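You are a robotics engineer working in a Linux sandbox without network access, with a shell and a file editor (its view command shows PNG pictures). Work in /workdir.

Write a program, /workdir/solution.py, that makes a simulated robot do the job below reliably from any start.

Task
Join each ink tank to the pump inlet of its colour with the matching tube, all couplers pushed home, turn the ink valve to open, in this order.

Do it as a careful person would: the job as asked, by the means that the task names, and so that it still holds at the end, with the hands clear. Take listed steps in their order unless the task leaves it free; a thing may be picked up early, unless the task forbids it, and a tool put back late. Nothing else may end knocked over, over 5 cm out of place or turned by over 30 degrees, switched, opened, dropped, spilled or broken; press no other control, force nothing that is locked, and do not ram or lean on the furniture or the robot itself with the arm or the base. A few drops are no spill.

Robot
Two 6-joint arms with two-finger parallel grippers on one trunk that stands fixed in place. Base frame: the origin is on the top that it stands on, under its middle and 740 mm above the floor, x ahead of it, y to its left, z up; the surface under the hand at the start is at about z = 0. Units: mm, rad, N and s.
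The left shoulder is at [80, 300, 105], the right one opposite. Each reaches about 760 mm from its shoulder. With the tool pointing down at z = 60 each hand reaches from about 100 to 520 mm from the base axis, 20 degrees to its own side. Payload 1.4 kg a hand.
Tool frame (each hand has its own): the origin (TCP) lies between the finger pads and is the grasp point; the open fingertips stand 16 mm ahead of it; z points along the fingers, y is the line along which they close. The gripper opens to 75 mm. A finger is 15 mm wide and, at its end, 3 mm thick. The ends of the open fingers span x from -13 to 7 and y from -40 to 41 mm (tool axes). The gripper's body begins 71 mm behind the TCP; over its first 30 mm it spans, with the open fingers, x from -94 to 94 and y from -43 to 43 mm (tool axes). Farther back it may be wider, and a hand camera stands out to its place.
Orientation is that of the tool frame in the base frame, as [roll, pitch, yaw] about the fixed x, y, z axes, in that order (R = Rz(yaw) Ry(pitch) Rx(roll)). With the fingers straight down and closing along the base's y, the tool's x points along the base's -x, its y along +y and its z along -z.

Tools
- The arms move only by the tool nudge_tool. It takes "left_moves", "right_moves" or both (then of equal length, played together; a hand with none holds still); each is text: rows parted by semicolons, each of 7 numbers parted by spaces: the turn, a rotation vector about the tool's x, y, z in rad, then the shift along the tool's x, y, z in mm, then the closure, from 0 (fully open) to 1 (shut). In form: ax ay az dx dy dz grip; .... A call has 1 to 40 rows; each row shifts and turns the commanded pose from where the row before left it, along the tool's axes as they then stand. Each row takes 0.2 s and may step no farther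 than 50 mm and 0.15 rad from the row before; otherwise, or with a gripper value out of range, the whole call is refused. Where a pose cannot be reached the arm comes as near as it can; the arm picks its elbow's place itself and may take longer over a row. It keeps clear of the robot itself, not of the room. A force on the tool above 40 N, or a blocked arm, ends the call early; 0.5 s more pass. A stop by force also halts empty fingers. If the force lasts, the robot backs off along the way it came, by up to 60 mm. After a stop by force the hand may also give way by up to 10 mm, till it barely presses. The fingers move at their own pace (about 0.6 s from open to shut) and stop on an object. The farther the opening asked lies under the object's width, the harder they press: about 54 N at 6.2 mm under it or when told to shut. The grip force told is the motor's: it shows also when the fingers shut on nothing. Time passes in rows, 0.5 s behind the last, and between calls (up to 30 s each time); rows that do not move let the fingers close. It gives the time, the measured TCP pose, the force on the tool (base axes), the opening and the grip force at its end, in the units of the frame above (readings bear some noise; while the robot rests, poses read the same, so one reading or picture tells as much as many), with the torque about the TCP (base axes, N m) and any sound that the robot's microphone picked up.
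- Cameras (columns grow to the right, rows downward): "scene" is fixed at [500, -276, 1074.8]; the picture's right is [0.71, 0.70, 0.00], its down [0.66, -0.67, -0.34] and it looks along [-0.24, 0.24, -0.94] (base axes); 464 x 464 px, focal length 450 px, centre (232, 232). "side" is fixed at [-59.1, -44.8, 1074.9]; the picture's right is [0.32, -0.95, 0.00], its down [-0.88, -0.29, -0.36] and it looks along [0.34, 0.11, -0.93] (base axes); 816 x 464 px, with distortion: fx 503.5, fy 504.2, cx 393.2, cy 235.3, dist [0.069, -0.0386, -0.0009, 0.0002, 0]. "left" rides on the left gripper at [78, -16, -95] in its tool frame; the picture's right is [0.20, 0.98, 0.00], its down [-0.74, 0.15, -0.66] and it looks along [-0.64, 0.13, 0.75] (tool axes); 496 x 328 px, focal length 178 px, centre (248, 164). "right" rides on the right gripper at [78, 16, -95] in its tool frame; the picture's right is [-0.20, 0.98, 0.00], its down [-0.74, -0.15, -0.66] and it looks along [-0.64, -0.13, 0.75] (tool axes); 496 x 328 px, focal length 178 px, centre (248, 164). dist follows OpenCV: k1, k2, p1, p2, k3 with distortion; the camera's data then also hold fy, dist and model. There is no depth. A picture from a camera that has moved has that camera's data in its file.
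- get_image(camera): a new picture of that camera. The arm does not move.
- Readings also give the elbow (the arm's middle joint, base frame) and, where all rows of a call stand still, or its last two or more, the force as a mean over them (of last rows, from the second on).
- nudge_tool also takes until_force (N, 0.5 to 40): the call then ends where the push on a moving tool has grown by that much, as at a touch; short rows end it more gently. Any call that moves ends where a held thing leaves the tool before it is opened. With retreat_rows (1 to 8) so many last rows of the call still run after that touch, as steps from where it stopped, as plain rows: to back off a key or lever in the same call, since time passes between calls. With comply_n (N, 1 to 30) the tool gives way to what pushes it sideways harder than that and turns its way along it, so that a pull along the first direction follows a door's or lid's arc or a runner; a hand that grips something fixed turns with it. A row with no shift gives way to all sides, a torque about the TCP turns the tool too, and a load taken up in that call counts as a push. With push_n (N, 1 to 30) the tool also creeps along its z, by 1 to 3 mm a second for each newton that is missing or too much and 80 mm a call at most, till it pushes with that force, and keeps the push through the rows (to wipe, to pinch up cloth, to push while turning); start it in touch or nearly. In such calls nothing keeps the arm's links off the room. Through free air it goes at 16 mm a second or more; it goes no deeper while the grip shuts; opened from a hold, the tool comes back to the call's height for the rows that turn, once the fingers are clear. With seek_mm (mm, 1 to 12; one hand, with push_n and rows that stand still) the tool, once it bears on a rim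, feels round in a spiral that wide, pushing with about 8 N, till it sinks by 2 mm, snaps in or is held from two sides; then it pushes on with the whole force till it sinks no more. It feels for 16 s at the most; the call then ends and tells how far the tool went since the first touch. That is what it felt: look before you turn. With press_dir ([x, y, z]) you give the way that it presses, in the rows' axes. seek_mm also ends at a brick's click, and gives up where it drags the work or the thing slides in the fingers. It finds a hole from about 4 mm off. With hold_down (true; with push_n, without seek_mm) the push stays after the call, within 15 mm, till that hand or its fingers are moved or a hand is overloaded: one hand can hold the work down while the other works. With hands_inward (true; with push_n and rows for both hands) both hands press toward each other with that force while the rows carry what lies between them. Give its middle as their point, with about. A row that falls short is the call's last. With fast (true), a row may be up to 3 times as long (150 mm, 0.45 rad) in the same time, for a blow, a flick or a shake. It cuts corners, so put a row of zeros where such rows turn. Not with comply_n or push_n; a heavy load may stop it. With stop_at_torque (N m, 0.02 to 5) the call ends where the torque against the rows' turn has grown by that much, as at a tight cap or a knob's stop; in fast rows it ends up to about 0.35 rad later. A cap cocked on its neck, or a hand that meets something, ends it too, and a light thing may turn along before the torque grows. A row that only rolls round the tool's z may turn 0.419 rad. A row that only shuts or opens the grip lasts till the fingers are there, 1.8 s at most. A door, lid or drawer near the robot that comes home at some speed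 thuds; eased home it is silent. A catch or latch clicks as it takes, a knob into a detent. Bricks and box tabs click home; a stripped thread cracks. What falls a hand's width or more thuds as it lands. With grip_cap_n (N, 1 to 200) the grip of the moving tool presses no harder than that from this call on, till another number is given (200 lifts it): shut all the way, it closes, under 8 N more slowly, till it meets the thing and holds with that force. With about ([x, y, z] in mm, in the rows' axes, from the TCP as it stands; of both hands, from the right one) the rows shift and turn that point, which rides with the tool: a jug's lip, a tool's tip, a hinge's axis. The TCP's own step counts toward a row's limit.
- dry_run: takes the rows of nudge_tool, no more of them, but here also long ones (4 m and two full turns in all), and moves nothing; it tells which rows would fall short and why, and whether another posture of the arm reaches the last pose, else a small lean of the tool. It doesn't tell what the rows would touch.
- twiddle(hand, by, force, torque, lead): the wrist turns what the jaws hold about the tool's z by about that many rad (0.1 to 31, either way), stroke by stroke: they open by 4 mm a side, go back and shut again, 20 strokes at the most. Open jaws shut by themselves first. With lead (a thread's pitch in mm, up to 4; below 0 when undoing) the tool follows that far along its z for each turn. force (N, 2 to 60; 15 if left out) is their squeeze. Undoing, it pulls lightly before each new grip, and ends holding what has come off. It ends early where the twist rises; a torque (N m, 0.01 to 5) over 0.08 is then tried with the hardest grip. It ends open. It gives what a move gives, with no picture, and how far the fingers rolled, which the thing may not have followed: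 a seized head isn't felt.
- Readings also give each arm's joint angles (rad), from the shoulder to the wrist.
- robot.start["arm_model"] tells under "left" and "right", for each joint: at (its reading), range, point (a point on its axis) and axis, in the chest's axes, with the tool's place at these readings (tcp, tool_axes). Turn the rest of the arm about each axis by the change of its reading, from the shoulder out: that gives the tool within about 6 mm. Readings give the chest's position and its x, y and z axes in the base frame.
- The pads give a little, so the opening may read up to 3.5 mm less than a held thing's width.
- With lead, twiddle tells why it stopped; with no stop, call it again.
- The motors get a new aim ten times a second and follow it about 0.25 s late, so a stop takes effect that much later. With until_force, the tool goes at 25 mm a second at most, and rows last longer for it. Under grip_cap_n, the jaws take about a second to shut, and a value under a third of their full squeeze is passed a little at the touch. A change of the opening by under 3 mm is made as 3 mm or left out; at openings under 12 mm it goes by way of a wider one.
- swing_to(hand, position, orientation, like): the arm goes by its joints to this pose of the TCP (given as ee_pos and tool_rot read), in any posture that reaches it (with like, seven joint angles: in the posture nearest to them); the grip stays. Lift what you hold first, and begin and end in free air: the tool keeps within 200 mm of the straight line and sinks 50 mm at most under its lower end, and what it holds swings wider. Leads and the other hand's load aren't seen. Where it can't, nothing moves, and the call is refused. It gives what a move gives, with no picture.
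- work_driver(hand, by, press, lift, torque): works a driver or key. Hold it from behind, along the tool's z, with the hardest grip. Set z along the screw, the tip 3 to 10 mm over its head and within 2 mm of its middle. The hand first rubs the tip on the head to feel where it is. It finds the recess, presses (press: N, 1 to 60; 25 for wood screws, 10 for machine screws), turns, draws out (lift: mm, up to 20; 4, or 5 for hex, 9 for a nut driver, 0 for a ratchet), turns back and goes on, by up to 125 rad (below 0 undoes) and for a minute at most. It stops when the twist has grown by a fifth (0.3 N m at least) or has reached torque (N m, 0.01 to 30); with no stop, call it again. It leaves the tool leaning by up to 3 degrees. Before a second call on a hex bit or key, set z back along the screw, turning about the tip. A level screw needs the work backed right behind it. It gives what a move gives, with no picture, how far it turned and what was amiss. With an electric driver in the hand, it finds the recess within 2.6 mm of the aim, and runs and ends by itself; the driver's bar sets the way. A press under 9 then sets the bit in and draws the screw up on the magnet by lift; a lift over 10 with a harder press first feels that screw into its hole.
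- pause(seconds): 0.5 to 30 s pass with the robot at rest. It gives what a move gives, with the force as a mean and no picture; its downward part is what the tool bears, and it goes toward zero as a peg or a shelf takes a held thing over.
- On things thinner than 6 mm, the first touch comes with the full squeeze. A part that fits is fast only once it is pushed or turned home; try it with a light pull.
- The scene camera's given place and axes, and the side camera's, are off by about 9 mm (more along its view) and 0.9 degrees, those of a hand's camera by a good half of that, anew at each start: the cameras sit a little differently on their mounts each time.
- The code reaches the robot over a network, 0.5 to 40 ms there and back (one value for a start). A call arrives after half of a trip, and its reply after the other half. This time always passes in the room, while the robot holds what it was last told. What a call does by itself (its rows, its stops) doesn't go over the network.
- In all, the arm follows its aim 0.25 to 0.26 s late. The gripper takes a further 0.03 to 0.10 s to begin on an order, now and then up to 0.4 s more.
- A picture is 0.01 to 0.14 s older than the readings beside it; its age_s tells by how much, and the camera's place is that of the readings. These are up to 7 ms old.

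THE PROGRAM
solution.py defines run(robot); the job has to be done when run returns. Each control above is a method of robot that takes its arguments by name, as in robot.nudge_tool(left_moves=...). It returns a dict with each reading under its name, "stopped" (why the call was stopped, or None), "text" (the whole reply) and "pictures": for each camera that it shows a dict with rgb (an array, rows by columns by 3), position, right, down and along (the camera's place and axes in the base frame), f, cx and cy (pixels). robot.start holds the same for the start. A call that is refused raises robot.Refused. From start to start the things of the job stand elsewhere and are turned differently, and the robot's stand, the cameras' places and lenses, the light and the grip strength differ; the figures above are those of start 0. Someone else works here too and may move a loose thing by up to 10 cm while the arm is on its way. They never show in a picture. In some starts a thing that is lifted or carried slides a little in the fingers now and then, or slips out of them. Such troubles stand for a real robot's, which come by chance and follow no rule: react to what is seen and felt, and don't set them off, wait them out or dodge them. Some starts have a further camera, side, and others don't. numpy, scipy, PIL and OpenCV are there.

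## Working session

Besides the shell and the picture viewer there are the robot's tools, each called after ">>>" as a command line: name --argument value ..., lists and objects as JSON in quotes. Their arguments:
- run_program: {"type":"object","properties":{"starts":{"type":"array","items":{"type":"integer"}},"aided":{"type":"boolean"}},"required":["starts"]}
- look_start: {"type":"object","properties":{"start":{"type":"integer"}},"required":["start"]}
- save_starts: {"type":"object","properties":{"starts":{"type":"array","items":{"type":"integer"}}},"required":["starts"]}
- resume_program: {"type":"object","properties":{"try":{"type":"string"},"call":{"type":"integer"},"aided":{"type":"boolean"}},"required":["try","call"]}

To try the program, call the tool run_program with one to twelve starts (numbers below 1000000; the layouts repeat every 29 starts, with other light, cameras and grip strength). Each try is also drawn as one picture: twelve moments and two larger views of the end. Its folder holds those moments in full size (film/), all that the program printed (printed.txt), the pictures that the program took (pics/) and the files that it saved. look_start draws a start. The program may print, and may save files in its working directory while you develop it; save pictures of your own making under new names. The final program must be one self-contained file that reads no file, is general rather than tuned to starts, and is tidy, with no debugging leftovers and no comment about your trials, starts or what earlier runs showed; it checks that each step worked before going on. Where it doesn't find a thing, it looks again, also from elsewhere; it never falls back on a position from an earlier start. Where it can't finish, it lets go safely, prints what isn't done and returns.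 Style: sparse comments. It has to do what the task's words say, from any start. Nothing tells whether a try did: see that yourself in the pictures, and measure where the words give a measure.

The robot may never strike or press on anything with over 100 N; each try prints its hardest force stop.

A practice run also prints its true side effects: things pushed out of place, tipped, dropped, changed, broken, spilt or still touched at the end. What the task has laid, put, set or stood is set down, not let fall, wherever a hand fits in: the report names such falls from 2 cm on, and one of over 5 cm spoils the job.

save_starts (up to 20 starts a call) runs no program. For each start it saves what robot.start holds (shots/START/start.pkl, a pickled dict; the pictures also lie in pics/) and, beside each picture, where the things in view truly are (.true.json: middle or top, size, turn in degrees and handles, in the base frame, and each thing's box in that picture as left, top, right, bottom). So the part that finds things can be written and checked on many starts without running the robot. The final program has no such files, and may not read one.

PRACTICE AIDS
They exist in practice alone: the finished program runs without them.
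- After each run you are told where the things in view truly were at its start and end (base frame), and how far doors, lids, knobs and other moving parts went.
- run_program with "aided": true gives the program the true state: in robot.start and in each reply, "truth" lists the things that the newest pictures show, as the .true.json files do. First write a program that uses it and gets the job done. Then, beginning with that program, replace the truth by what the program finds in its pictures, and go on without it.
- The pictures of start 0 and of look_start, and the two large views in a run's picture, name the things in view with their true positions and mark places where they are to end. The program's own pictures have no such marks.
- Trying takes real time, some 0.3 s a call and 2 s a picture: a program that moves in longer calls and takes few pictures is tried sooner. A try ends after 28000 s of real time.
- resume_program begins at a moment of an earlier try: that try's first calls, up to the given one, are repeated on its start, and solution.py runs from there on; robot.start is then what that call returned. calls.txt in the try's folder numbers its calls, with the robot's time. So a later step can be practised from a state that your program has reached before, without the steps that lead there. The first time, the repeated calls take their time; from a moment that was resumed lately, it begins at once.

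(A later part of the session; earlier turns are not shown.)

View /workdir/runs/029_start5/film.png

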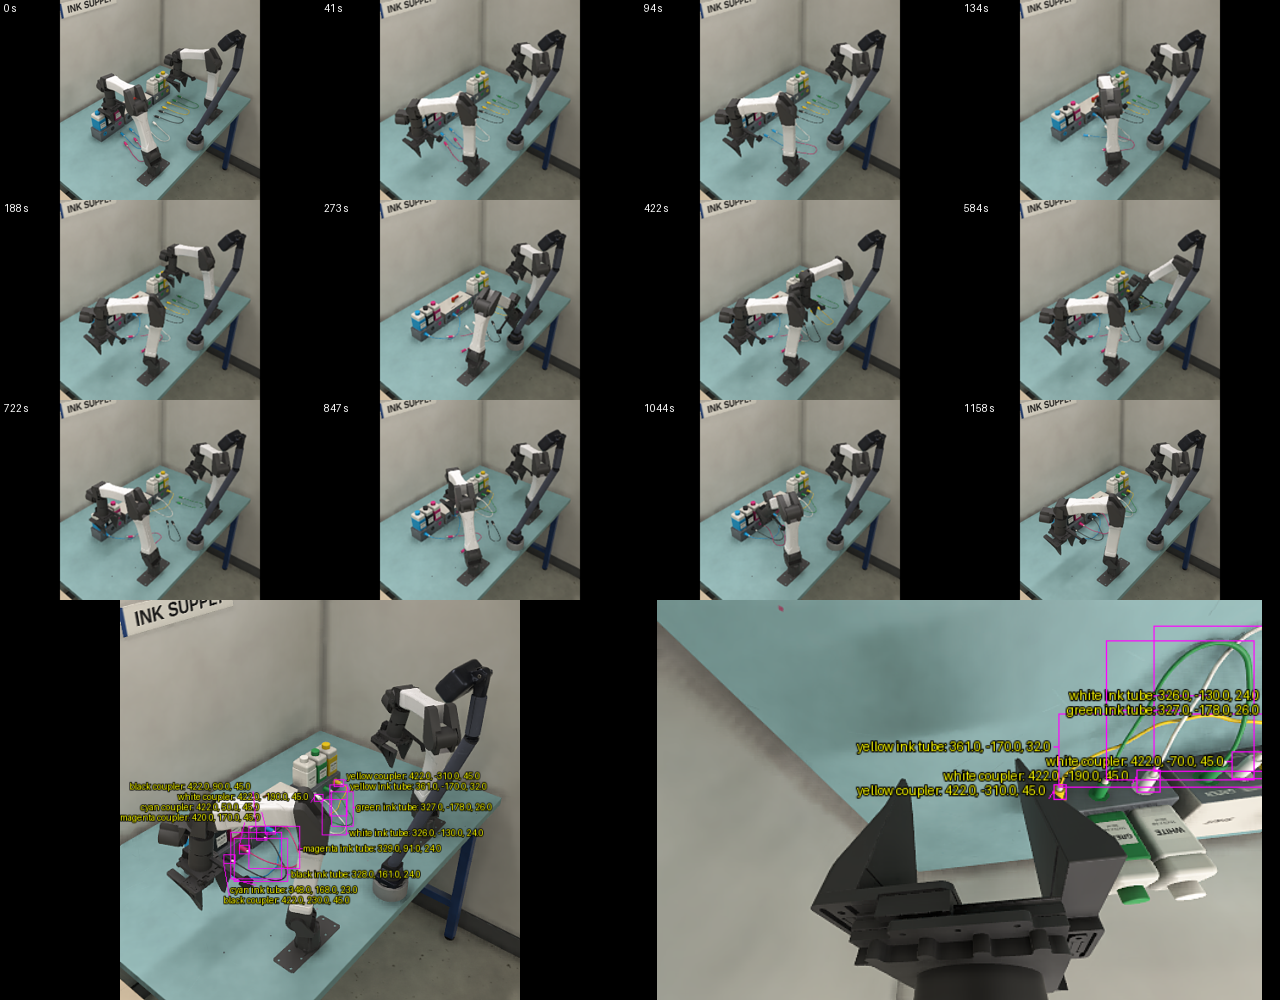

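```bash
cd /workdir; awk '/^\[110\] STEP/,/^\[14[0-9]\]/' runs/029_start5/out.txt | grep -v "option\|berth\|refit" | cut -c1-170; awk '/^\[758\] STEP/,/^\[798\]/' runs/029_start5/out.txt | grep -v "option\|berth\|refit"| cut -c1-170; grep -h seat runs/029_start5/out.txt; ls runs/029_start5; cat runs/029_start5/printed.txt
```

```text
[110] STEP plug left cyan [-73.3 206.6   7.5] yaw 31 pit 0.0 q 2.14 to 300.0 [0.7 0. ] cyan [-75.  100.    7.5] yaw -41 pit 0.0 q 0.00 None t 139.9
[112]   pre 45 cyan [-73.2 206.5   7.4] yaw 31 pit 0.3 q 3.03 [ 1.3 -1.2  0.9]
[114]   pre 20 cyan [-73.1 206.4   7.3] yaw 31 pit 0.4 q 3.94 [ 0.6  0.1 -0.1]
[115]   at [ 1.9 -0.1  1.5 -0.  -0.3  0.2] [0.5, -1.2, 1.1]
[116]   at [ 0.4 -1.   0.4 -0.1 -0.3  0.1] [-0.7, -0.2, 0.1]
[117]   closed 13.4 cyan [-5.1  1.  15.8] yaw -180 pit 42.0 q 3.94
[120]   held cyan [-5.1  0.  15.8] yaw -180 pit 42.0 q 0.00 -> cyan [-5.2  0.3 17. ] yaw 180 pit 41.5 q 0.92 13.5
[124]    touch [0. 0.] [-0.5 -1.3] [-0.7 -0.8 -1.4]
[125]     push 5 [ 4.6 -2.   1.2] [-1.   0.4 -5.   0.  -0.1 -0. ] 
[126]     push 11 [10.2 -2.4  1.7] [-9.2  0.  -3.1  0.  -0.1 -0. ] 
[127]     seen [ 8.  -2.4  1.7]
[128]     push 16 [15.  -1.8  1.5] [-20.5   2.4   0.6  -0.4  -2.1  -0.5] SNAP
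[129]     push 12 [14.9 -1.9  1.6] [-19.8   1.3  -2.3  -0.4  -2.1  -0.4] SNAP
[130]     push 0 [11.6 -2.3 -0.3] [-7.   2.  -3.4 -0.3 -1.7 -0.4] SNAP
[155] STEP drag left black [-261.  -121.9    3. ] yaw -81 pit -0.0 q 0.00 to False [0.6 0. ] black [-340.    58.1    3. ] yaw -131 pit 0.0 q 0.00 None t 183.8
[157]   pre 45 black [-259.6 -121.7    3. ] yaw -82 pit 0.0 q 0.81 [-2.9  0.4  1.1]
[159]   pre 20 black [-259.6 -121.7    3. ] yaw -80 pit 0.0 q 0.88 [-1.8  0.6 -0.1]
[160]   at [ 0.9  0.7  3.8 -0.2 -0.2 -0.2] [-0.7, 3.5, 2.9]
[161]   at [ 0.8  0.4  3.8 -0.2 -0.2 -0.2] [-0.5, 2.6, 3.1]
[162]   pinched 4.0 0.0
[164]   dragged 4.0 0.1
[189] STEP drag left yellow [-241.3 -220.1    3. ] yaw -74 pit -0.0 q 0.00 to False [0.6 0. ] yellow [-360.  -100.1    3. ] yaw -108 pit 0.0 q 0.00 None t 240.2
[191]   pre 45 yellow [-238.4 -219.3    3. ] yaw -80 pit 0.0 q 0.99 [ 0.9 -0.7  2.8]
[193]   pre 20 yellow [-238.4 -219.3    3. ] yaw -83 pit 0.0 q 0.96 [ 0.3 -0.3 -5.1]
[194]   at [ 1.5 -1.7  4.4 -0.5 -0.4 -0.1] [-2.2, 3.4, -0.1]
[195]   at [-0.2 -2.5  4.1 -0.5 -0.4 -0.1] [-0.2, -1.0, 3.5]
[196]   pinched 4.7 0.0
[198]   dragged 4.6 0.1
[222] STEP drag right green [-158.3 -277.2    3. ] yaw 177 pit 0.0 q 0.00 to False [0.1 3.1] green [-200.  -277.2    3. ] yaw 176 pit 0.0 q 0.00 None t 301.5
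[224]   pre 45 green [-158.3 -277.2    3. ] yaw -177 pit 0.0 q 0.98 [-0.4 -1.3  1.1]
[226]   pre 20 green [-158.3 -277.2    3. ] yaw -177 pit 0.0 q 0.99 [-1.1 -1.1 -0.2]
[227]   at [-0.4  0.   0.2 -0.2  0.1 -0.2] [-0.7, -0.7, 1.0]
[228]   pinched 4.6 0.0
[230]   dragged 4.6 0.1
[254] STEP drag left yellow [-249.8 -211.6    3. ] yaw -85 pit -0.0 q 0.00 to False [0.6 0. ] yellow [-360.   -91.6    3. ] yaw -117 pit 0.0 q 0.00 None t 343.3
[256]   pre 45 yellow [-245.3 -211.2    3. ] yaw -88 pit 0.0 q 0.94 [ 2.2 -1.7  1.5]
[258]   pre 20 yellow [-245.3 -211.2    3. ] yaw -88 pit 0.0 q 0.96 [ 2.6 -0.3  2.9]
[259]   at [ 1.1 -1.7  4.1 -0.9 -0.3 -0. ] [-0.2, 1.9, 4.1]
[260]   at [ 0.8 -1.7  4.1 -1.  -0.3 -0. ] [0.6, -0.3, 3.9]
[261]   pinched 4.6 0.6
[263]   dragged 4.6 0.0
[287] STEP drag right green [-126.5 -276.2    3. ] yaw -178 pit -0.0 q 0.00 to False [0.1 3.1] green [-180.  -276.2    3. ] yaw -180 pit 0.0 q 0.00 None t 389.7
[289]   pre 45 green [-126.5 -277.2    3. ] yaw -178 pit 0.0 q 0.98 [ 0.8 -0.4  0.5]
[291]   pre 20 green [-126.5 -277.2    3. ] yaw -178 pit 0.0 q 0.98 [ 0.  -0.1 -0.1]
[292]   at [ 0.1  0.   0.2 -0.1  0.  -0. ] [-0.3, -1.0, 0.6]
[293]   pinched 4.1 0.0
[295]   dragged 4.1 0.0
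[319] STEP drag left white [-272.1  101.9    3. ] yaw 24 pit -0.0 q 0.00 to False [0.4 3.1] white [-360.   121.9    3. ] yaw 29 pit 0.0 q 0.00 None t 437.1
[321]   pre 45 white [-271.5  100.5    3. ] yaw 21 pit 0.0 q 0.84 [ 1.6 -2.3  0.9]
[323]   pre 20 white [-271.5  100.5    3. ] yaw 21 pit 0.0 q 0.68 [ 1.7 -1.9  0.1]
[324]   at [ 2.5 -0.7  1.6 -0.2 -0.4  0.2] [2.3, -0.8, 4.5]
[325]   at [ 1.3 -1.1  1.6 -0.4 -0.6  0.2] [1.1, -0.6, 2.6]
[326]   pinched 4.2 0.9
[328]   dragged 4.1 0.1
[352] STEP drag right green [-126.8 -276.8    3. ] yaw 178 pit -0.0 q 0.00 to False [0.1 3.1] green [-180.  -276.8    3. ] yaw 175 pit 0.0 q 0.00 None t 489.9
[354]   pre 45 green [-126.9 -277.8    3. ] yaw -180 pit 0.0 q 0.97 [-1.3 -1.   1.2]
[356]   pre 20 green [-126.9 -277.8    3. ] yaw -177 pit 0.0 q 0.98 [-0.2  0.1 -0.7]
[357]   at [-0.9  0.3  0.2  0.   0.4 -0.1] [-0.8, 0.1, 3.9]
[358]   pinched 3.9 0.3
[360]   dragged 3.9 0.8
[385] STEP plug right yellow [-167.1 -216.2    7.9] yaw -20 pit -0.2 q 5.63 to -300.0 [0.7 0. ] yellow [-146.5 -159.3    7.5] yaw 65 pit 0.0 q 0.00 None t 522.2
[387]   pre 45 yellow [-167.3 -216.5    7.2] yaw -20 pit -0.1 q 6.52 [0.7 0.8 1.1]
[389]   pre 20 yellow [-167.2 -216.5    7.1] yaw -20 pit -0.1 q 7.41 [-0.3  1.4 -0.3]
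[390]   at [ 0.2 -1.3 -0.5 -0.2  0.2 -0.3] [-0.1, 1.6, 0.2]
[391]   closed 13.4 yellow [-5.6  1.  14. ] yaw -180 pit 42.0 q 7.41
[394]   held yellow [-5.6  0.  14. ] yaw -180 pit 42.0 q 0.00 -> yellow [-6.5 -0.3 15.1] yaw 180 pit 41.1 q 0.84 13.6
[398]    touch [0. 0.] [ 0.  -2.1] [ 0.2  1.1 -0.1]
[399]     push 5 [3.8 1.7 3. ] [-5.3 -0.4  1.  -0.   0.   0. ] 
[400]     push 11 [5.2 1.6 3.9] [-13.8  -0.7   0.6  -0.   -0.1  -0. ] 
[401]     seen [3.4 1.4 1.9]
[402]     push 16 [5.4 2.5 3.4] [-17.5   0.1   4.7  -0.   -0.    0. ] 
[403]     push 20 [12.2  1.5  2.1] [-15.    1.2  -1.1   0.   -0.1  -0. ] 
[404]     push 23 [17.2  1.5  2.4] [-19.5   1.1   8.3  -0.    0.2  -0. ] SNAP
[405]     push 12 [16.3  1.1  1.2] [-13.7   0.9  -1.3   0.   -0.2  -0. ] SNAP
[406]     push 0 [14.1 -0.6 -0.5] [ 0.4 -0.7  0.2 -0.  -0.   0. ] SNAP
[417] STEP plug right yellow [-134.2 -156.     7.5] yaw 58 pit 0.5 q 4.62 to -20.0 [0.6 0. ] yellow [ -75.  -220.     7.5] yaw -41 pit 0.0 q 0.00 None t 576.8
[419]   pre 45 yellow [-133.4 -156.5    7.3] yaw 59 pit 0.7 q 5.55 [ 2.  -0.   1.4]
[421]   pre 20 yellow [-133.4 -156.4    7.4] yaw 59 pit 0.6 q 6.49 [2.4 0.6 1.4]
[422]   at [-0.2  0.8  0.1 -0.  -0.3  0. ] [-0.4, -0.2, 0.7]
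[423]   closed 13.3 yellow [-2.2 -0.3 12.3] yaw -180 pit 35.6 q 6.49
[426]   held yellow [-2.2 -0.  12.3] yaw -180 pit 35.6 q 0.00 -> yellow [-2.6 -0.  12.3] yaw 180 pit 35.8 q 0.87 13.3
[430]    touch [0. 0.] [-2.3  0.1] [ 0.2 -0.   0.2]
[431]     push 5 [3.5 0.2 0.8] [-3.5  0.7  0.5 -0.   0.  -0. ] 
[432]     push 11 [7.4 0.3 1.1] [-10.7  -2.   -0.8   0.   -0.    0.1] 
[433]     seen [5.4 0.  0.1]
[434]     push 16 [12.5  0.1  1. ] [-13.5  -0.7   1.3   0.    0.1   0.1] SNAP
[435]     push 12 [13.6  0.3  1.3] [-13.6  -1.6  -0.6   0.1  -0.1   0. ] SNAP
[436]     push 0 [11.  -0.1  0.3] [-1.9 -1.6  0.   0.  -0.1  0. ] SNAP
[461] STEP plug right white [-134.5   12.     7.1] yaw -14 pit -0.0 q 6.46 to -180.0 [0.7 0. ] white [-133.4   20.     7.5] yaw 58 pit 0.0 q 0.00 None t 619.6
[463]   pre 45 white [-134.7   11.7    7.1] yaw -14 pit 0.0 q 7.37 [0.2 1.7 2.3]
[465]   pre 20 white [-134.6   11.9    7.6] yaw -15 pit 0.3 q 8.18 [1.5 1.7 1.4]
[466]   at [ 0.7 -0.2  1.5  0.3 -0.5  0.3] [-0.4, 0.5, 0.3]
[467]   closed 13.3 white [-4.3 -0.1 15.1] yaw -180 pit 42.2 q 8.18
[470]   held white [-4.3 -0.  15.1] yaw -180 pit 42.2 q 0.00 -> white [-2.8  0.1 14.3] yaw 180 pit 42.2 q 0.84 13.3
[474]    touch [0. 0.] [ 1. -2.] [ 0.5 -0.1  0.1]
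[475]     push 5 [2.4 0.4 0.9] [-4.2  0.6 -1.6  0.  -0.1 -0. ] 
[476]     push 11 [6.1 1.2 1.8] [-7.1 -1.1 -2.1  0.   0.1  0.1] 
[477]     seen [4.5 0.1 0.2]
[478]     push 16 [8.9 1.2 1.6] [-14.9  -1.2   3.1   0.    0.   -0. ] 
[479]     push 20 [13.1  1.2  2. ] [-19.7   0.1   4.2  -0.   -0.   -0. ] SNAP
[480]     push 12 [12.7  1.3  1.8] [-12.6   0.4  -0.7   0.   -0.   -0. ] SNAP
[481]     push 0 [10.3  1.5  0.1] [ 0.4  0.9 -1.  -0.1  0.  -0. ] SNAP
[492] STEP plug right white [-131.8   39.9    8.1] yaw 74 pit 0.3 q 4.38 to -60.0 [0.6 0. ] white [ -75.  -180.     7.5] yaw -39 pit 0.0 q 0.00 None t 674.4
[494]   pre 45 white [-131.2   39.7    7.7] yaw 74 pit 0.3 q 5.18 [1.1 1.4 0.6]
[496]   pre 20 white [-131.6   39.9    8.8] yaw 74 pit 0.2 q 5.95 [0.3 0.4 0.1]
[497]   at [-0.   0.2  0.2 -0.1  0.1  0.4] [-1.3, -0.8, 1.9]
[498]   closed 13.6 white [-2.3 -0.2 12.5] yaw -180 pit 35.8 q 5.95
[501]   held white [-2.3 -0.  12.5] yaw -180 pit 35.8 q 0.00 -> white [-1.5 -0.  13.2] yaw 180 pit 36.0 q 0.75 13.6
[505]    touch [0. 0.] [0.9 0.2] [-0.1 -0.6 -0.6]
[506]     push 5 [ 3.  -0.1  0.4] [-4.4 -0.1 -1.2  0.   0.   0. ] 
[507]     push 11 [7.5 0.4 0.9] [-10.4  -1.2  -0.3   0.1  -0.    0. ] 
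[508]     seen [ 5.5 -0.2 -0.2]
[509]     push 16 [13.9  0.3  1.1] [-16.   -0.6   5.    0.1   0.1   0. ] SNAP
[510]     push 12 [13.7  0.4  0.9] [-14.3  -0.1   2.5   0.   -0.   -0.1] SNAP
[511]     push 0 [10.9 -0.   0.1] [-0.4  0.1 -1.3 -0.   0.  -0. ] SNAP
[536] STEP plug right green [-127.5 -269.6    7.5] yaw 13 pit -0.1 q 4.39 to -100.0 [0.5 0. ] green [ -96.3 -300.     7.5] yaw -47 pit 0.0 q 0.00 REST green [-125.  -250.
[538]   pre 45 green [-127.1 -269.5    8.1] yaw 14 pit -0.1 q 5.30 [ 1.2  1.4 -0.7]
[540]   pre 20 green [-127.3 -269.9    7.6] yaw 13 pit -0.1 q 6.20 [ 0.8  0.3 -0.1]
[541]   at [ 0.6  0.3  0.8 -0.2 -0.4  0.3] [-0.2, 0.4, 0.1]
[542]   closed 13.3 green [-3.7 -0.2 14.8] yaw -180 pit 26.2 q 6.20
[548]   at [ 1.4  0.6  0.7 -0.4 -0.4  0.2] [1.1, -0.4, 0.5]
[550]   closed 13.3 green [-2.1 -0.  14.9] yaw -179 pit 42.6 q 0.00
[553]   held green [-2.1 -0.  14.9] yaw -180 pit 42.6 q 0.00 -> green [-5.6 -0.2 17.7] yaw 180 pit 42.4 q 0.84 13.3
[557]    touch [0. 0.] [-1.6 -0.7] [2.1 2.1 1.1]
[558]     push 5 [3.2 2.5 2.4] [-4.1  0.2  0.3 -0.  -0.  -0. ] 
[559]     push 11 [4.  3.  2.7] [-12.2  -0.8  -1.1   0.   -0.2  -0. ] 
[560]     seen [1.9 2.2 1.5]
[561]     push 0 [0.7 2.5 0.4] [-0.7 -1.  -0.9  0.  -0.1  0. ] 
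[564]    touch [0. 0.] [-0.5 -0.8] [2.1 0.4 1. ]
[565]     push 5 [3.8 0.8 1.7] [-2.6  0.3 -2.1 -0.  -0.  -0. ] 
[566]     push 11 [8.5 0.4 1.2] [-6.9 -0.2 -2.3  0.   0.   0. ] 
[567]     seen [ 6.7 -0.1  0.1]
[568]     push 16 [11.3  0.4  1.1] [-13.9  -0.8   3.4   0.    0.   -0. ] 
[569]     push 20 [16.   0.4  1.4] [-19.7   0.1   2.    0.   -0.   -0. ] SNAP
[570]     push 12 [15.4  0.6  1.3] [-11.6  -0.2   0.1   0.   -0.   -0. ] SNAP
[571]     push 0 [13.2  0.1 -0.2] [-1.1 -0.9 -1.7  0.  -0.1  0. ] SNAP
[582] STEP plug right green [-123.9 -269.2    7.6] yaw -62 pit 0.1 q 4.32 to -240.0 [0.7 0. ] green [ -75.  -100.     7.5] yaw 39 pit 0.0 q 0.00 None t 785.9
[584]   pre 45 green [-124.1 -268.9    6.8] yaw -62 pit 0.2 q 5.23 [2.1 1.2 1. ]
[586]   pre 20 green [-123.9 -269.     6.8] yaw -62 pit 0.3 q 6.14 [1.4 0.6 1.3]
[587]   at [ 1.1  0.4  0.   0.1 -0.3 -0. ] [0.1, 0.7, 1.0]
[588]   closed 13.5 green [-4.9 -0.1 15. ] yaw 180 pit 41.8 q 6.14
[591]   held green [-4.9 -0.  15. ] yaw 180 pit 41.8 q 0.00 -> green [-6.7 -0.1 17.7] yaw 180 pit 41.1 q 0.87 13.5
[595]    touch [0. 0.] [-0.2 -1. ] [1.5 0.6 1.4]
[596]     push 5 [3.4 0.9 3. ] [-7.   0.5 -0.3 -0.  -0.1 -0. ] 
[597]     push 11 [4.4 1.3 3.7] [-13.2   0.7  -0.2  -0.   -0.2  -0. ] 
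[598]     seen [2.2 1.3 3.7]
[599]     push 0 [1.6 1.3 1.5] [ 0.3 -0.1 -0.6 -0.   0.   0. ] 
[602]    touch [0. 0.] [-0.1 -1.3] [1.8 0.6 0.8]
[603]     push 5 [3.8 2.  2.1] [-1.1  0.  -0.5  0.   0.1  0. ] 
[604]     push 11 [9.2 1.2 2. ] [-7.4  0.3 -1.6 -0.   0.  -0.1] 
[605]     seen [7.3 0.2 0.6]
[606]     push 16 [11.7  1.2  2.1] [-15.2  -0.2   2.5   0.   -0.   -0. ] 
[607]     push 20 [16.3  1.3  2.4] [-20.1   0.2   2.9   0.   -0.1  -0. ] SNAP
[608]     push 12 [15.8  1.4  1.6] [-12.8  -0.3  -1.1  -0.   -0.2   0. ] SNAP
[609]     push 0 [13.5  0.5 -0.1] [ 0.1  0.7 -0.9 -0.   0.  -0. ] SNAP
[633] STEP drag left magenta [-141.5  153.1    3. ] yaw -127 pit -0.0 q 0.00 to False [0.1 0. ] magenta [-240.    53.1    3. ] yaw -130 pit 0.0 q 0.00 None t 849.0
[635]   pre 45 magenta [-139.9  151.9    3. ] yaw -127 pit 0.0 q 0.88 [1.8 0.6 0.3]
[637]   pre 20 magenta [-139.9  151.9    3. ] yaw -127 pit 0.0 q 0.89 [ 1.2 -0.6 -0.3]
[638]   at [ 2.3  1.1  0.5 -0.1 -0.4  0.1] [-0.6, 0.4, 0.5]
[639]   at [ 2.   0.7  0.2  0.1 -0.8 -0. ] [1.2, 1.2, 1.5]
[640]   pinched 3.7 4.2
[642]   dragged 3.7 4.0
[667] STEP plug left black [-192.   -45.5    7.5] yaw -44 pit 0.1 q 3.42 to 240.0 [0.7 0. ] black [-195.    40.     7.5] yaw -84 pit 0.0 q 0.00 None t 883.9
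[669]   pre 45 black [-192.5  -46.2    9.2] yaw -44 pit 0.1 q 4.38 [ 0.4 -0.8  0.1]
[671]   pre 20 black [-192.3  -46.     8.7] yaw -44 pit 0.1 q 5.34 [ 0.3 -1.3  0.5]
[672]   at [ 0.9  0.8  0.  -0.4 -0.3  0.2] [0.0, -0.1, 1.0]
[673]   closed 13.4 black [-4.9 -1.1 15.5] yaw -180 pit 42.5 q 5.34
[676]   held black [-4.9 -0.  15.5] yaw -180 pit 42.5 q 0.00 -> black [-6.9  0.  18.4] yaw -180 pit 43.2 q 0.76 13.4
[680]    touch [0. 0.] [-0.1 -0.3] [ 0.7 -0.1  0.5]
[681]     push 5 [ 3.7 -0.7  3. ] [-5.7 -0.6  2.5 -0.   0.   0. ] 
[682]     push 11 [4.6 0.1 3.9] [-12.5   0.    0.4  -0.   -0.1  -0. ] 
[683]     seen [ 2.3 -0.4  2.5]
[684]     push 0 [ 1.8 -0.4  2.5] [ 0.5  0.8 -1.1 -0.  -0.  -0. ] 
[687]    touch [0. 0.] [-0.1  0.4] [1.9 0.7 0.2]
[688]     push 5 [4.2 0.6 1.6] [-4.6 -0.7 -2.9  0.  -0.1  0. ] 
[689]     push 11 [7.8 0.  1.5] [-7.2 -0.6 -3.3  0.   0.   0. ] 
[690]     seen [ 5.6 -0.5 -0. ]
[691]     push 16 [11.3 -0.2  1.3] [-13.1   0.2   1.1   0.   -0.    0. ] 
[692]     push 20 [16.4  0.2  2.1] [-18.    0.3   3.3  -0.   -0.   -0. ] SNAP
[693]     push 12 [16.1 -0.1  1.4] [-10.6   0.2  -1.4  -0.   -0.1   0. ] SNAP
[694]     push 0 [13.9 -0.8 -0.6] [ 0.6 -0.8 -1.   0.  -0.1  0. ] SNAP
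[705] STEP plug left black [-193.    28.9    7.6] yaw -78 pit 0.0 q 2.46 to 100.0 [0.5 0. ] black [-75.  240.    7.5] yaw 39 pit 0.0 q 0.00 REST black [-125.    40.     7
[707]   pre 45 black [-192.2   28.1    8.2] yaw -79 pit 0.1 q 3.41 [ 1.3 -2.   1. ]
[709]   pre 20 black [-192.2   28.3    8.8] yaw -79 pit 0.1 q 4.39 [ 0.7 -0.4  0.2]
[710]   at [ 0.7  0.4  0.1  0.1 -0.   0.1] [1.6, -0.4, 0.4]
[711]   closed 13.5 black [-4.6 -0.8 14.7] yaw -180 pit 25.6 q 4.39
[717]   at [ 1.  -0.1 -1.2  0.2  0.1  0.3] [0.6, -1.6, 0.7]
[719]   closed 13.6 black [-5.1 -1.7 14.3] yaw -179 pit 41.9 q 0.00
[722]   held black [-5.1 -0.  14.3] yaw -180 pit 41.9 q 0.00 -> black [-7.4  0.2 17. ] yaw -180 pit 40.5 q 0.76 13.5
[726]    touch [0. 0.] [0.1 0.5] [ 1.2  0.3 -0.1]
[727]     push 5 [ 4.6 -0.2  0.3] [-2.5  0.  -1.8 -0.  -0.  -0. ] 
[728]     push 11 [8.6 0.1 0.4] [-8.9  2.2 -2.  -0.1 -0.  -0.1] 
[729]     seen [6.4 0.1 0.4]
[730]     push 16 [10.9  0.4  0.3] [-16.5   1.8   4.3  -0.1  -0.   -0. ] 
[731]     push 20 [15.7  1.1  0.4] [-18.6   0.6   4.8  -0.    0.   -0. ] SNAP
[732]     push 12 [15.1  0.5  0.4] [-11.4   1.1  -0.4  -0.   -0.1  -0.1] SNAP
[733]     push 0 [12.5 -1.3 -0.7] [ 0.8  0.5 -0.2  0.   0.  -0.1] SNAP
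[758] STEP plug left magenta [-248.5  177.6    7.9] yaw 46 pit 0.1 q 2.92 to 180.0 [0.5 0. ] magenta [-187.7   60.     7.5] yaw -80 pit 0.0 q 0.00 REST magenta [-225.   2
[760]   pre 45 magenta [-249.2  177.6    7.5] yaw 46 pit 0.0 q 3.79 [-0.6 -0.4 -0.3]
[762]   pre 20 magenta [-249.   177.6    7.5] yaw 46 pit 0.0 q 4.74 [-0.2  0.6 -0. ]
[763]   at [-0.4 -1.  -0.7  0.1  0.2  0.2] [-0.8, -1.3, 1.0]
[764]   closed 13.4 magenta [-5.3  0.2 13.5] yaw 180 pit 25.7 q 4.74
[770]   at [-0.9  0.8 -1.   0.2  0.7 -0.1] [-0.7, 0.5, 1.4]
[772]   closed 13.3 magenta [-5.1 -2.4 14.1] yaw -180 pit 41.5 q 0.00
[775]   held magenta [-5.1 -0.  14.1] yaw -180 pit 41.5 q 0.00 -> magenta [-6.8  0.3 16. ] yaw 180 pit 40.3 q 0.92 13.3
[779]    touch [0. 0.] [-0.5 -2.9] [0.6 0.6 0.4]
[780]     push 5 [ 4.  -0.1  3.1] [-5.4  0.1  1.5  0.  -0.   0. ] 
[781]     push 11 [4.9 0.3 3.5] [-13.4   0.9   1.3  -0.   -0.1   0. ] 
[782]     seen [ 3.  -0.2  2.3]
[783]     push 16 [5.3 0.5 3.3] [-16.2   0.2   4.2  -0.   -0.    0. ] 
[784]     push 20 [12.7  0.7  1.4] [-13.6  -0.8   2.8   0.    0.1   0. ] 
[785]     push 23 [16.9  0.6  1.5] [-26.1   1.5   7.2  -0.5  -1.4  -0.4] SNAP
[786]     push 12 [14.9  0.5  1.1] [-27.    6.8  -2.5  -1.2  -3.9  -0.9] SNAP
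[787]     push 0 [11.4 -0.7 -0.7] [-5.4  2.2 -0.2 -0.4 -1.2 -0.4] SNAP
[798] STEP plug left magenta [-105.1   84.7    7.3] yaw -41 pit 0.1 q 2.40 to 20.0 [0.5 0. ] magenta [-75.  180.    7.5] yaw 40 pit 0.0 q 0.00 REST magenta [-85.   20.   
[800]   pre 45 magenta [-104.3   85.2    7.3] yaw -41 pit 0.1 q 3.35 [-1.5 -0.9  1.4]
[802]   pre 20 magenta [-104.1   85.2    7.5] yaw -41 pit 0.1 q 4.31 [-1.8 -0.   0.4]
[803]   at [ 0.5 -0.7  0.6 -0.1 -0.1 -0.1] [-0.5, 0.7, 1.8]
[804]   closed 13.5 magenta [-3.7  0.5 14.6] yaw 180 pit 25.8 q 4.31
[810]   at [-1.1 -0.6 -0.2 -0.   0.  -0. ] [1.0, -1.9, 0.2]
[812]   closed 13.5 magenta [-2.2 -1.1 11.8] yaw -180 pit 36.2 q 0.00
[815]   held magenta [-2.2 -0.  11.8] yaw -180 pit 36.2 q 0.00 -> magenta [-8.5  0.2 16.7] yaw -180 pit 35.3 q 0.74 13.5
[819]    touch [0. 0.] [0.2 0.9] [ 0.4 -0.6  0.3]
[820]     push 5 [3.1 0.2 0.6] [-4.2  0.2 -2.9 -0.  -0.1 -0. ] 
[821]     push 11 [7.8 0.6 0.8] [-9.8  1.5 -1.1  0.  -0.  -0.1] 
[822]     seen [ 5.7 -0.3  0.1]
[823]     push 16 [10.1  1.4  0.3] [-16.7   2.    3.1  -0.   -0.   -0. ] 
[824]     push 20 [15.1  1.5  0.6] [-17.8   0.6   5.4  -0.    0.1  -0.1] SNAP
[825]     push 12 [14.1  0.8  0.9] [-13.1  -0.2   1.6  -0.   -0.1   0. ] SNAP
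[826]     push 0 [11.4 -0.2 -0.1] [-1.1  1.  -2.2  0.  -0.1 -0.1] SNAP
[849]   seat 0 cyan 0.75 0
[849]   seat 1 black -1.0 0
[849]   seat 2 magenta 1.5 0
[849]   seat 3 black -1.25 0
[849]   seat 4 cyan -1.5 0
[849]   seat 5 magenta -1.5 0
[849]   seat 6 yellow -0.75 0
[849]   seat 7 white -1.25 0
[849]   seat 8 green -1.25 0
[849]   seat 9 white -0.25 0
[851]   seat 10 green -2.75 1
[851]   seat 11 yellow -1.75 0
[853]   lever -89.19664671763412
[856]     turn 0 -55.0 [ 75.8 -31.3 100.6] [ 3.1  1.4  1.4 -0.   0.   0. ] t: 1133.5
 0]]
[857]     turn 1.5 -55.0 [ 75.5 -30.9 100.4] [ 1.7  1.1 -0.4  0.   0.  -0. ] t: 1134.6
 0]]
[858]     turn 3.0 -60.0 [ 72.2 -31.9 100.9] [ 4.2  2.2  0.2  0.   0.  -0. ] t: 1135.8
 0]]
[859]     turn 3.0 -63.0 [ 70.5 -32.4 101.1] [ 5.5  2.7  0.  -0.1  0.1 -0. ] t: 1136.9
 0]]
[860]     turn 4.5 -75.0 [ 63.2 -35.1 101.1] [ 3.1  1.9  2.7 -0.   0.  -0. ] t: 1138.1
 0]]
[861]     turn 4.5 -85.0 [ 56.8 -34.4 101.6] [ 6.1  0.8  2.  -0.   0.1 -0. ] t: 1139.2
 0]]
[862]     turn 4.5 -100.0 [ 48.  -33.2 101.6] [4.9 0.7 2.3 0.  0.1 0. ] t: 1140.4
 0]]
[863]     turn 4.5 -119.0 [ 38.3 -27.9 102.1] [ 5.7  0.3  1.4 -0.   0.1  0. ] t: 1141.5
 0]]
[864]     turn 4.5 -145.0 [ 27.6 -18.2 102.5] [ 4.3  0.6  1.8 -0.   0.   0. ] t: 1142.7
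 0]]
[865]     turn 4.5 -158.0 [ 23.8 -12.1 102.8] [ 4.2 -2.8  1.7  0.   0.1 -0. ] t: 1143.8
 0]]
[866]     turn 4.5 -163.0 [ 22.6  -9.7 103.1] [ 4.7 -3.6 -2.1 -0.   0.1  0. ] t: 1145.0
 0]]
[867]     turn 4.5 -169.0 [ 21.4  -6.4 103.2] [-0.9 -4.9 -3.1  0.   0.  -0. ] t: 1146.2
 0]]
[868]     turn 4.5 -170.0 [ 21.1  -6.1 103.3] [-0.2 -6.8 -0.9  0.1 -0.  -0. ] t: 1147.3
 0]]
[869]     turn 6.0 -171.0 [ 20.8  -5.5 103.6] [ 0.5 -8.5 -0.3  0.1 -0.  -0. ] t: 1148.5
 0]]
[873]   lever -179.78802226537744
[874] END 1507 cpu 98 MB 245
[758] STEP plug left magenta [-248.5  177.6    7.9] yaw 46 pit 0.1 q 2.92 to 180.0 [0.5 0. ] magenta [-187.7   60.     7.5] yaw -80 pit 0.0 q 0.00 REST magenta [-225.   2
[760]   pre 45 magenta [-249.2  177.6    7.5] yaw 46 pit 0.0 q 3.79 [-0.6 -0.4 -0.3]
[762]   pre 20 magenta [-249.   177.6    7.5] yaw 46 pit 0.0 q 4.74 [-0.2  0.6 -0. ]
[763]   at [-0.4 -1.  -0.7  0.1  0.2  0.2] [-0.8, -1.3, 1.0]
[764]   closed 13.4 magenta [-5.3  0.2 13.5] yaw 180 pit 25.7 q 4.74
[770]   at [-0.9  0.8 -1.   0.2  0.7 -0.1] [-0.7, 0.5, 1.4]
[772]   closed 13.3 magenta [-5.1 -2.4 14.1] yaw -180 pit 41.5 q 0.00
[775]   held magenta [-5.1 -0.  14.1] yaw -180 pit 41.5 q 0.00 -> magenta [-6.8  0.3 16. ] yaw 180 pit 40.3 q 0.92 13.3
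[779]    touch [0. 0.] [-0.5 -2.9] [0.6 0.6 0.4]
[780]     push 5 [ 4.  -0.1  3.1] [-5.4  0.1  1.5  0.  -0.   0. ] 
[781]     push 11 [4.9 0.3 3.5] [-13.4   0.9   1.3  -0.   -0.1   0. ] 
[782]     seen [ 3.  -0.2  2.3]
[783]     push 16 [5.3 0.5 3.3] [-16.2   0.2   4.2  -0.   -0.    0. ] 
[784]     push 20 [12.7  0.7  1.4] [-13.6  -0.8   2.8   0.    0.1   0. ] 
[785]     push 23 [16.9  0.6  1.5] [-26.1   1.5   7.2  -0.5  -1.4  -0.4] SNAP
[786]     push 12 [14.9  0.5  1.1] [-27.    6.8  -2.5  -1.2  -3.9  -0.9] SNAP
[787]     push 0 [11.4 -0.7 -0.7] [-5.4  2.2 -0.2 -0.4 -1.2 -0.4] SNAP
[798] STEP plug left magenta [-105.1   84.7    7.3] yaw -41 pit 0.1 q 2.40 to 20.0 [0.5 0. ] magenta [-75.  180.    7.5] yaw 40 pit 0.0 q 0.00 REST magenta [-85.   20.   
[849]   seat 0 cyan 0.75 0
[849]   seat 1 black -1.0 0
[849]   seat 2 magenta 1.5 0
[849]   seat 3 black -1.25 0
[849]   seat 4 cyan -1.5 0
[849]   seat 5 magenta -1.5 0
[849]   seat 6 yellow -0.75 0
[849]   seat 7 white -1.25 0
[849]   seat 8 green -1.25 0
[849]   seat 9 white -0.25 0
[851]   seat 10 green -2.75 1
[851]   seat 11 yellow -1.75 0
calls.txt
film
film.png
log.pkl
out.txt
pics
printed.txt
solution.py
```

```bash
cd /workdir; for s in 6 1 3 5; do echo == $s; grep -E "STEP plug|push .* SNAP" runs/029_start$s/out.txt | awk '/STEP/{if(l)print l; l=$5" "$4; for(i=1;i<=NF;i++) if($i=="to") l=l" "$(i+1)} /push/{gsub(/\[ */,"["); l=l" | "$3" "$4}END{print l}'; done; grep -A28 "seat 7" runs/029_start1/out.txt | head -40 | cut -c1-150
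```

```text
== 6
yellow right -300.0 | 16 [15.1 | 12 [15.2 | 0 [12.9
yellow right -20.0 | 20 [17.7 | 12 [16.5 | 0 [13.
white left -180.0 | 20 [17.6 | 12 [16.4 | 0 [12.6
white left -60.0 | 23 [15.2 | 12 [13.6 | 0 [10.7
cyan left 60.0 | 20 [16.3 | 12 [15.3 | 0 [12.3
cyan left 300.0 | 20 [16.9 | 12 [16.4 | 0 [13.9
black left 240.0 | 20 [15.2 | 12 [14.7 | 0 [12.5
black left 100.0 | 20 [13.1 | 12 [12.7 | 0 [10.5
magenta left 20.0 | 20 [15.8 | 12 [14.9 | 0 [12.2
magenta left 180.0 | 20 [14.7 | 12 [14.2 | 0 [12.
green right -100.0 | 20 [14.3 | 12 [13.5 | 0 [10.4
green left -240.0 | 20 [19.2 | 12 [17.5 | 0 [13.2
== 1
yellow right -20.0 | 20 [15.9 | 12 [15.1 | 0 [12.3
yellow right -300.0 | 28 [16.2 | 12 [15.9 | 0 [14.
cyan left 300.0 | 20 [16.6 | 12 [16. | 0 [14.
cyan left 60.0 | 20 [16.3 | 12 [14.9 | 0 [11.9
green right -240.0 | 20 [15.6 | 12 [15. | 0 [12.8
green right -100.0
white right -180.0 | 20 [14.9 | 12 [14.4 | 0 [11.9
white right -60.0 | 20 [15. | 12 [14.3 | 0 [11.4
magenta right 20.0 | 20 [16.6 | 12 [15.9 | 0 [12.9
magenta right 180.0 | 20 [17.6 | 12 [16.6 | 0 [13.
black left 100.0 | 20 [15.2 | 12 [14.4 | 0 [12.
black left 240.0 | 20 [15.2 | 12 [14.7 | 0 [12.2 | 23 [13.1 | 12 [12.7 | 0 [10.7
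== 3
yellow right -300.0 | 20 [16.3 | 12 [15.8 | 0 [13.6
yellow right -20.0 | 20 [15.8 | 12 [14.9 | 0 [11.8
green right -100.0 | 20 [16.1 | 12 [15.6 | 0 [13.3
green right -240.0 | 20 [16.1 | 12 [15.6 | 0 [13.3
white right -180.0 | 20 [11.8 | 12 [11.2 | 0 [9.1
white right -60.0 | 16 [14.5 | 12 [14.3 | 0 [11.5
cyan left 60.0 | 20 [16.5 | 12 [15.5 | 0 [12.7
cyan left 300.0 | 16 [14.1 | 12 [14.4 | 0 [12.9
magenta left 20.0 | 20 [17.4 | 12 [16.4 | 0 [13.6
magenta left 180.0 | 20 [10.6 | 12 [10.3 | 0 [8.
black left 240.0 | 20 [15. | 12 [14.5 | 0 [12.4
black left 100.0 | 20 [16. | 12 [15.6 | 0 [13.
== 5
cyan left 60.0 | 16 [15.4 | 12 [15.3 | 0 [12.7
cyan left 300.0 | 16 [15. | 12 [14.9 | 0 [11.6
yellow right -300.0 | 23 [17.2 | 12 [16.3 | 0 [14.1
yellow right -20.0 | 16 [12.5 | 12 [13.6 | 0 [11.
white right -180.0 | 20 [13.1 | 12 [12.7 | 0 [10.3
white right -60.0 | 16 [13.9 | 12 [13.7 | 0 [10.9
green right -100.0 | 20 [16. | 12 [15.4 | 0 [13.2
green right -240.0 | 20 [16.3 | 12 [15.8 | 0 [13.5
black left 240.0 | 20 [16.4 | 12 [16.1 | 0 [13.9
black left 100.0 | 20 [15.7 | 12 [15.1 | 0 [12.5
magenta left 180.0 | 23 [16.9 | 12 [14.9 | 0 [11.4
magenta left 20.0 | 20 [15.1 | 12 [14.1 | 0 [11.4
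[806]   seat 7 white -1.25 0
[813]   seat 8 green 4.0 3
[816]   at [ 0.6 -1.4 -0.5 -0.1  0.2  0. ] [-0.7, -0.8, -0.4]
[818]     push 16 [ 9.  -1.8  1.4] [-15.5   0.6   4.   -0.    0.1   0. ] 
[819]     push 20 [11.  -2.1  1.8] [-18.9  -0.5   6.9  -0.    0.3   0. ] 
[820]     push 23 [13.1 -2.3  2.2] [-20.3  -0.1   9.6   0.    0.3   0. ] SNAP
[821]     push 12 [12.7 -1.4  2. ] [-11.4   0.8   1.4  -0.    0.1  -0. ] SNAP
[822]     push 0 [10.7 -0.1  0.2] [-0.9  0.3  0.9 -0.   0.1 -0. ] SNAP
[824]   seat 9 white -0.75 0
[824]   seat 10 green -0.25 0
[824]   seat 11 yellow 1.0 0
[847]   seat 0 cyan -1.75 1
[847]   seat 1 black -1.25 0
[847]   seat 2 magenta -1.25 0
[847]   seat 3 black -1.5 0
[847]   seat 4 cyan -1.75 0
[847]   seat 5 magenta -1.25 0
[847]   seat 6 yellow -1.0 0
[847]   seat 7 white -1.0 0
[847]   seat 8 green -0.75 0
[847]   seat 9 white -1.75 0
[847]   seat 10 green -1.75 0
[847]   seat 11 yellow 0.0 0
[850]   lever -89.46327984410068
[853]     turn 0 -60.0 [ 72.2 -32.1 100.3] [ 2.9  2.4  0.  -0.1  0.  -0. ] t: 1089.6
 0]]
[854]     turn 0 -60.0 [ 72.1 -32.  101. ] [ 2.5  1.   0.7 -0.1  0.1 -0. ] t: 1090.8
 0]]
[855]     turn 1.5 -63.0 [ 71.  -32.8 101.5] [ 2.5  1.1  0.4  0.  -0.  -0. ] t: 1091.9
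 0]]
[856]     turn 3.0 -69.0 [ 67.1 -33.9 101.4] [ 2.4  1.9 -1.1 -0.   0.  -0. ] t: 1093.0
 0]]
[857]     turn 3.0 -74.0 [ 63.8 -33.9 102.1] [ 4.7  1.9  0.7 -0.1  0.  -0. ] t: 1094.2
 0]]
[858]     turn 3.0 -77.0 [ 61.8 -33.1 102.2] [ 4.7  1.9  0.8 -0.   0.1 -0. ] t: 1095.3
 0]]
[859]     turn 4.5 -92.0 [ 52.9 -33.9 101.9] [ 4.2  0.7  1.5 -0.   0.  -0. ] t: 1096.4
 0]]
[860]     turn 4.5 -118.0 [ 35.8 -34.1 100.9] [ 2.3  0.9  1.1 -0.1  0.1 -0. ] t: 1097.5
 0]]
```

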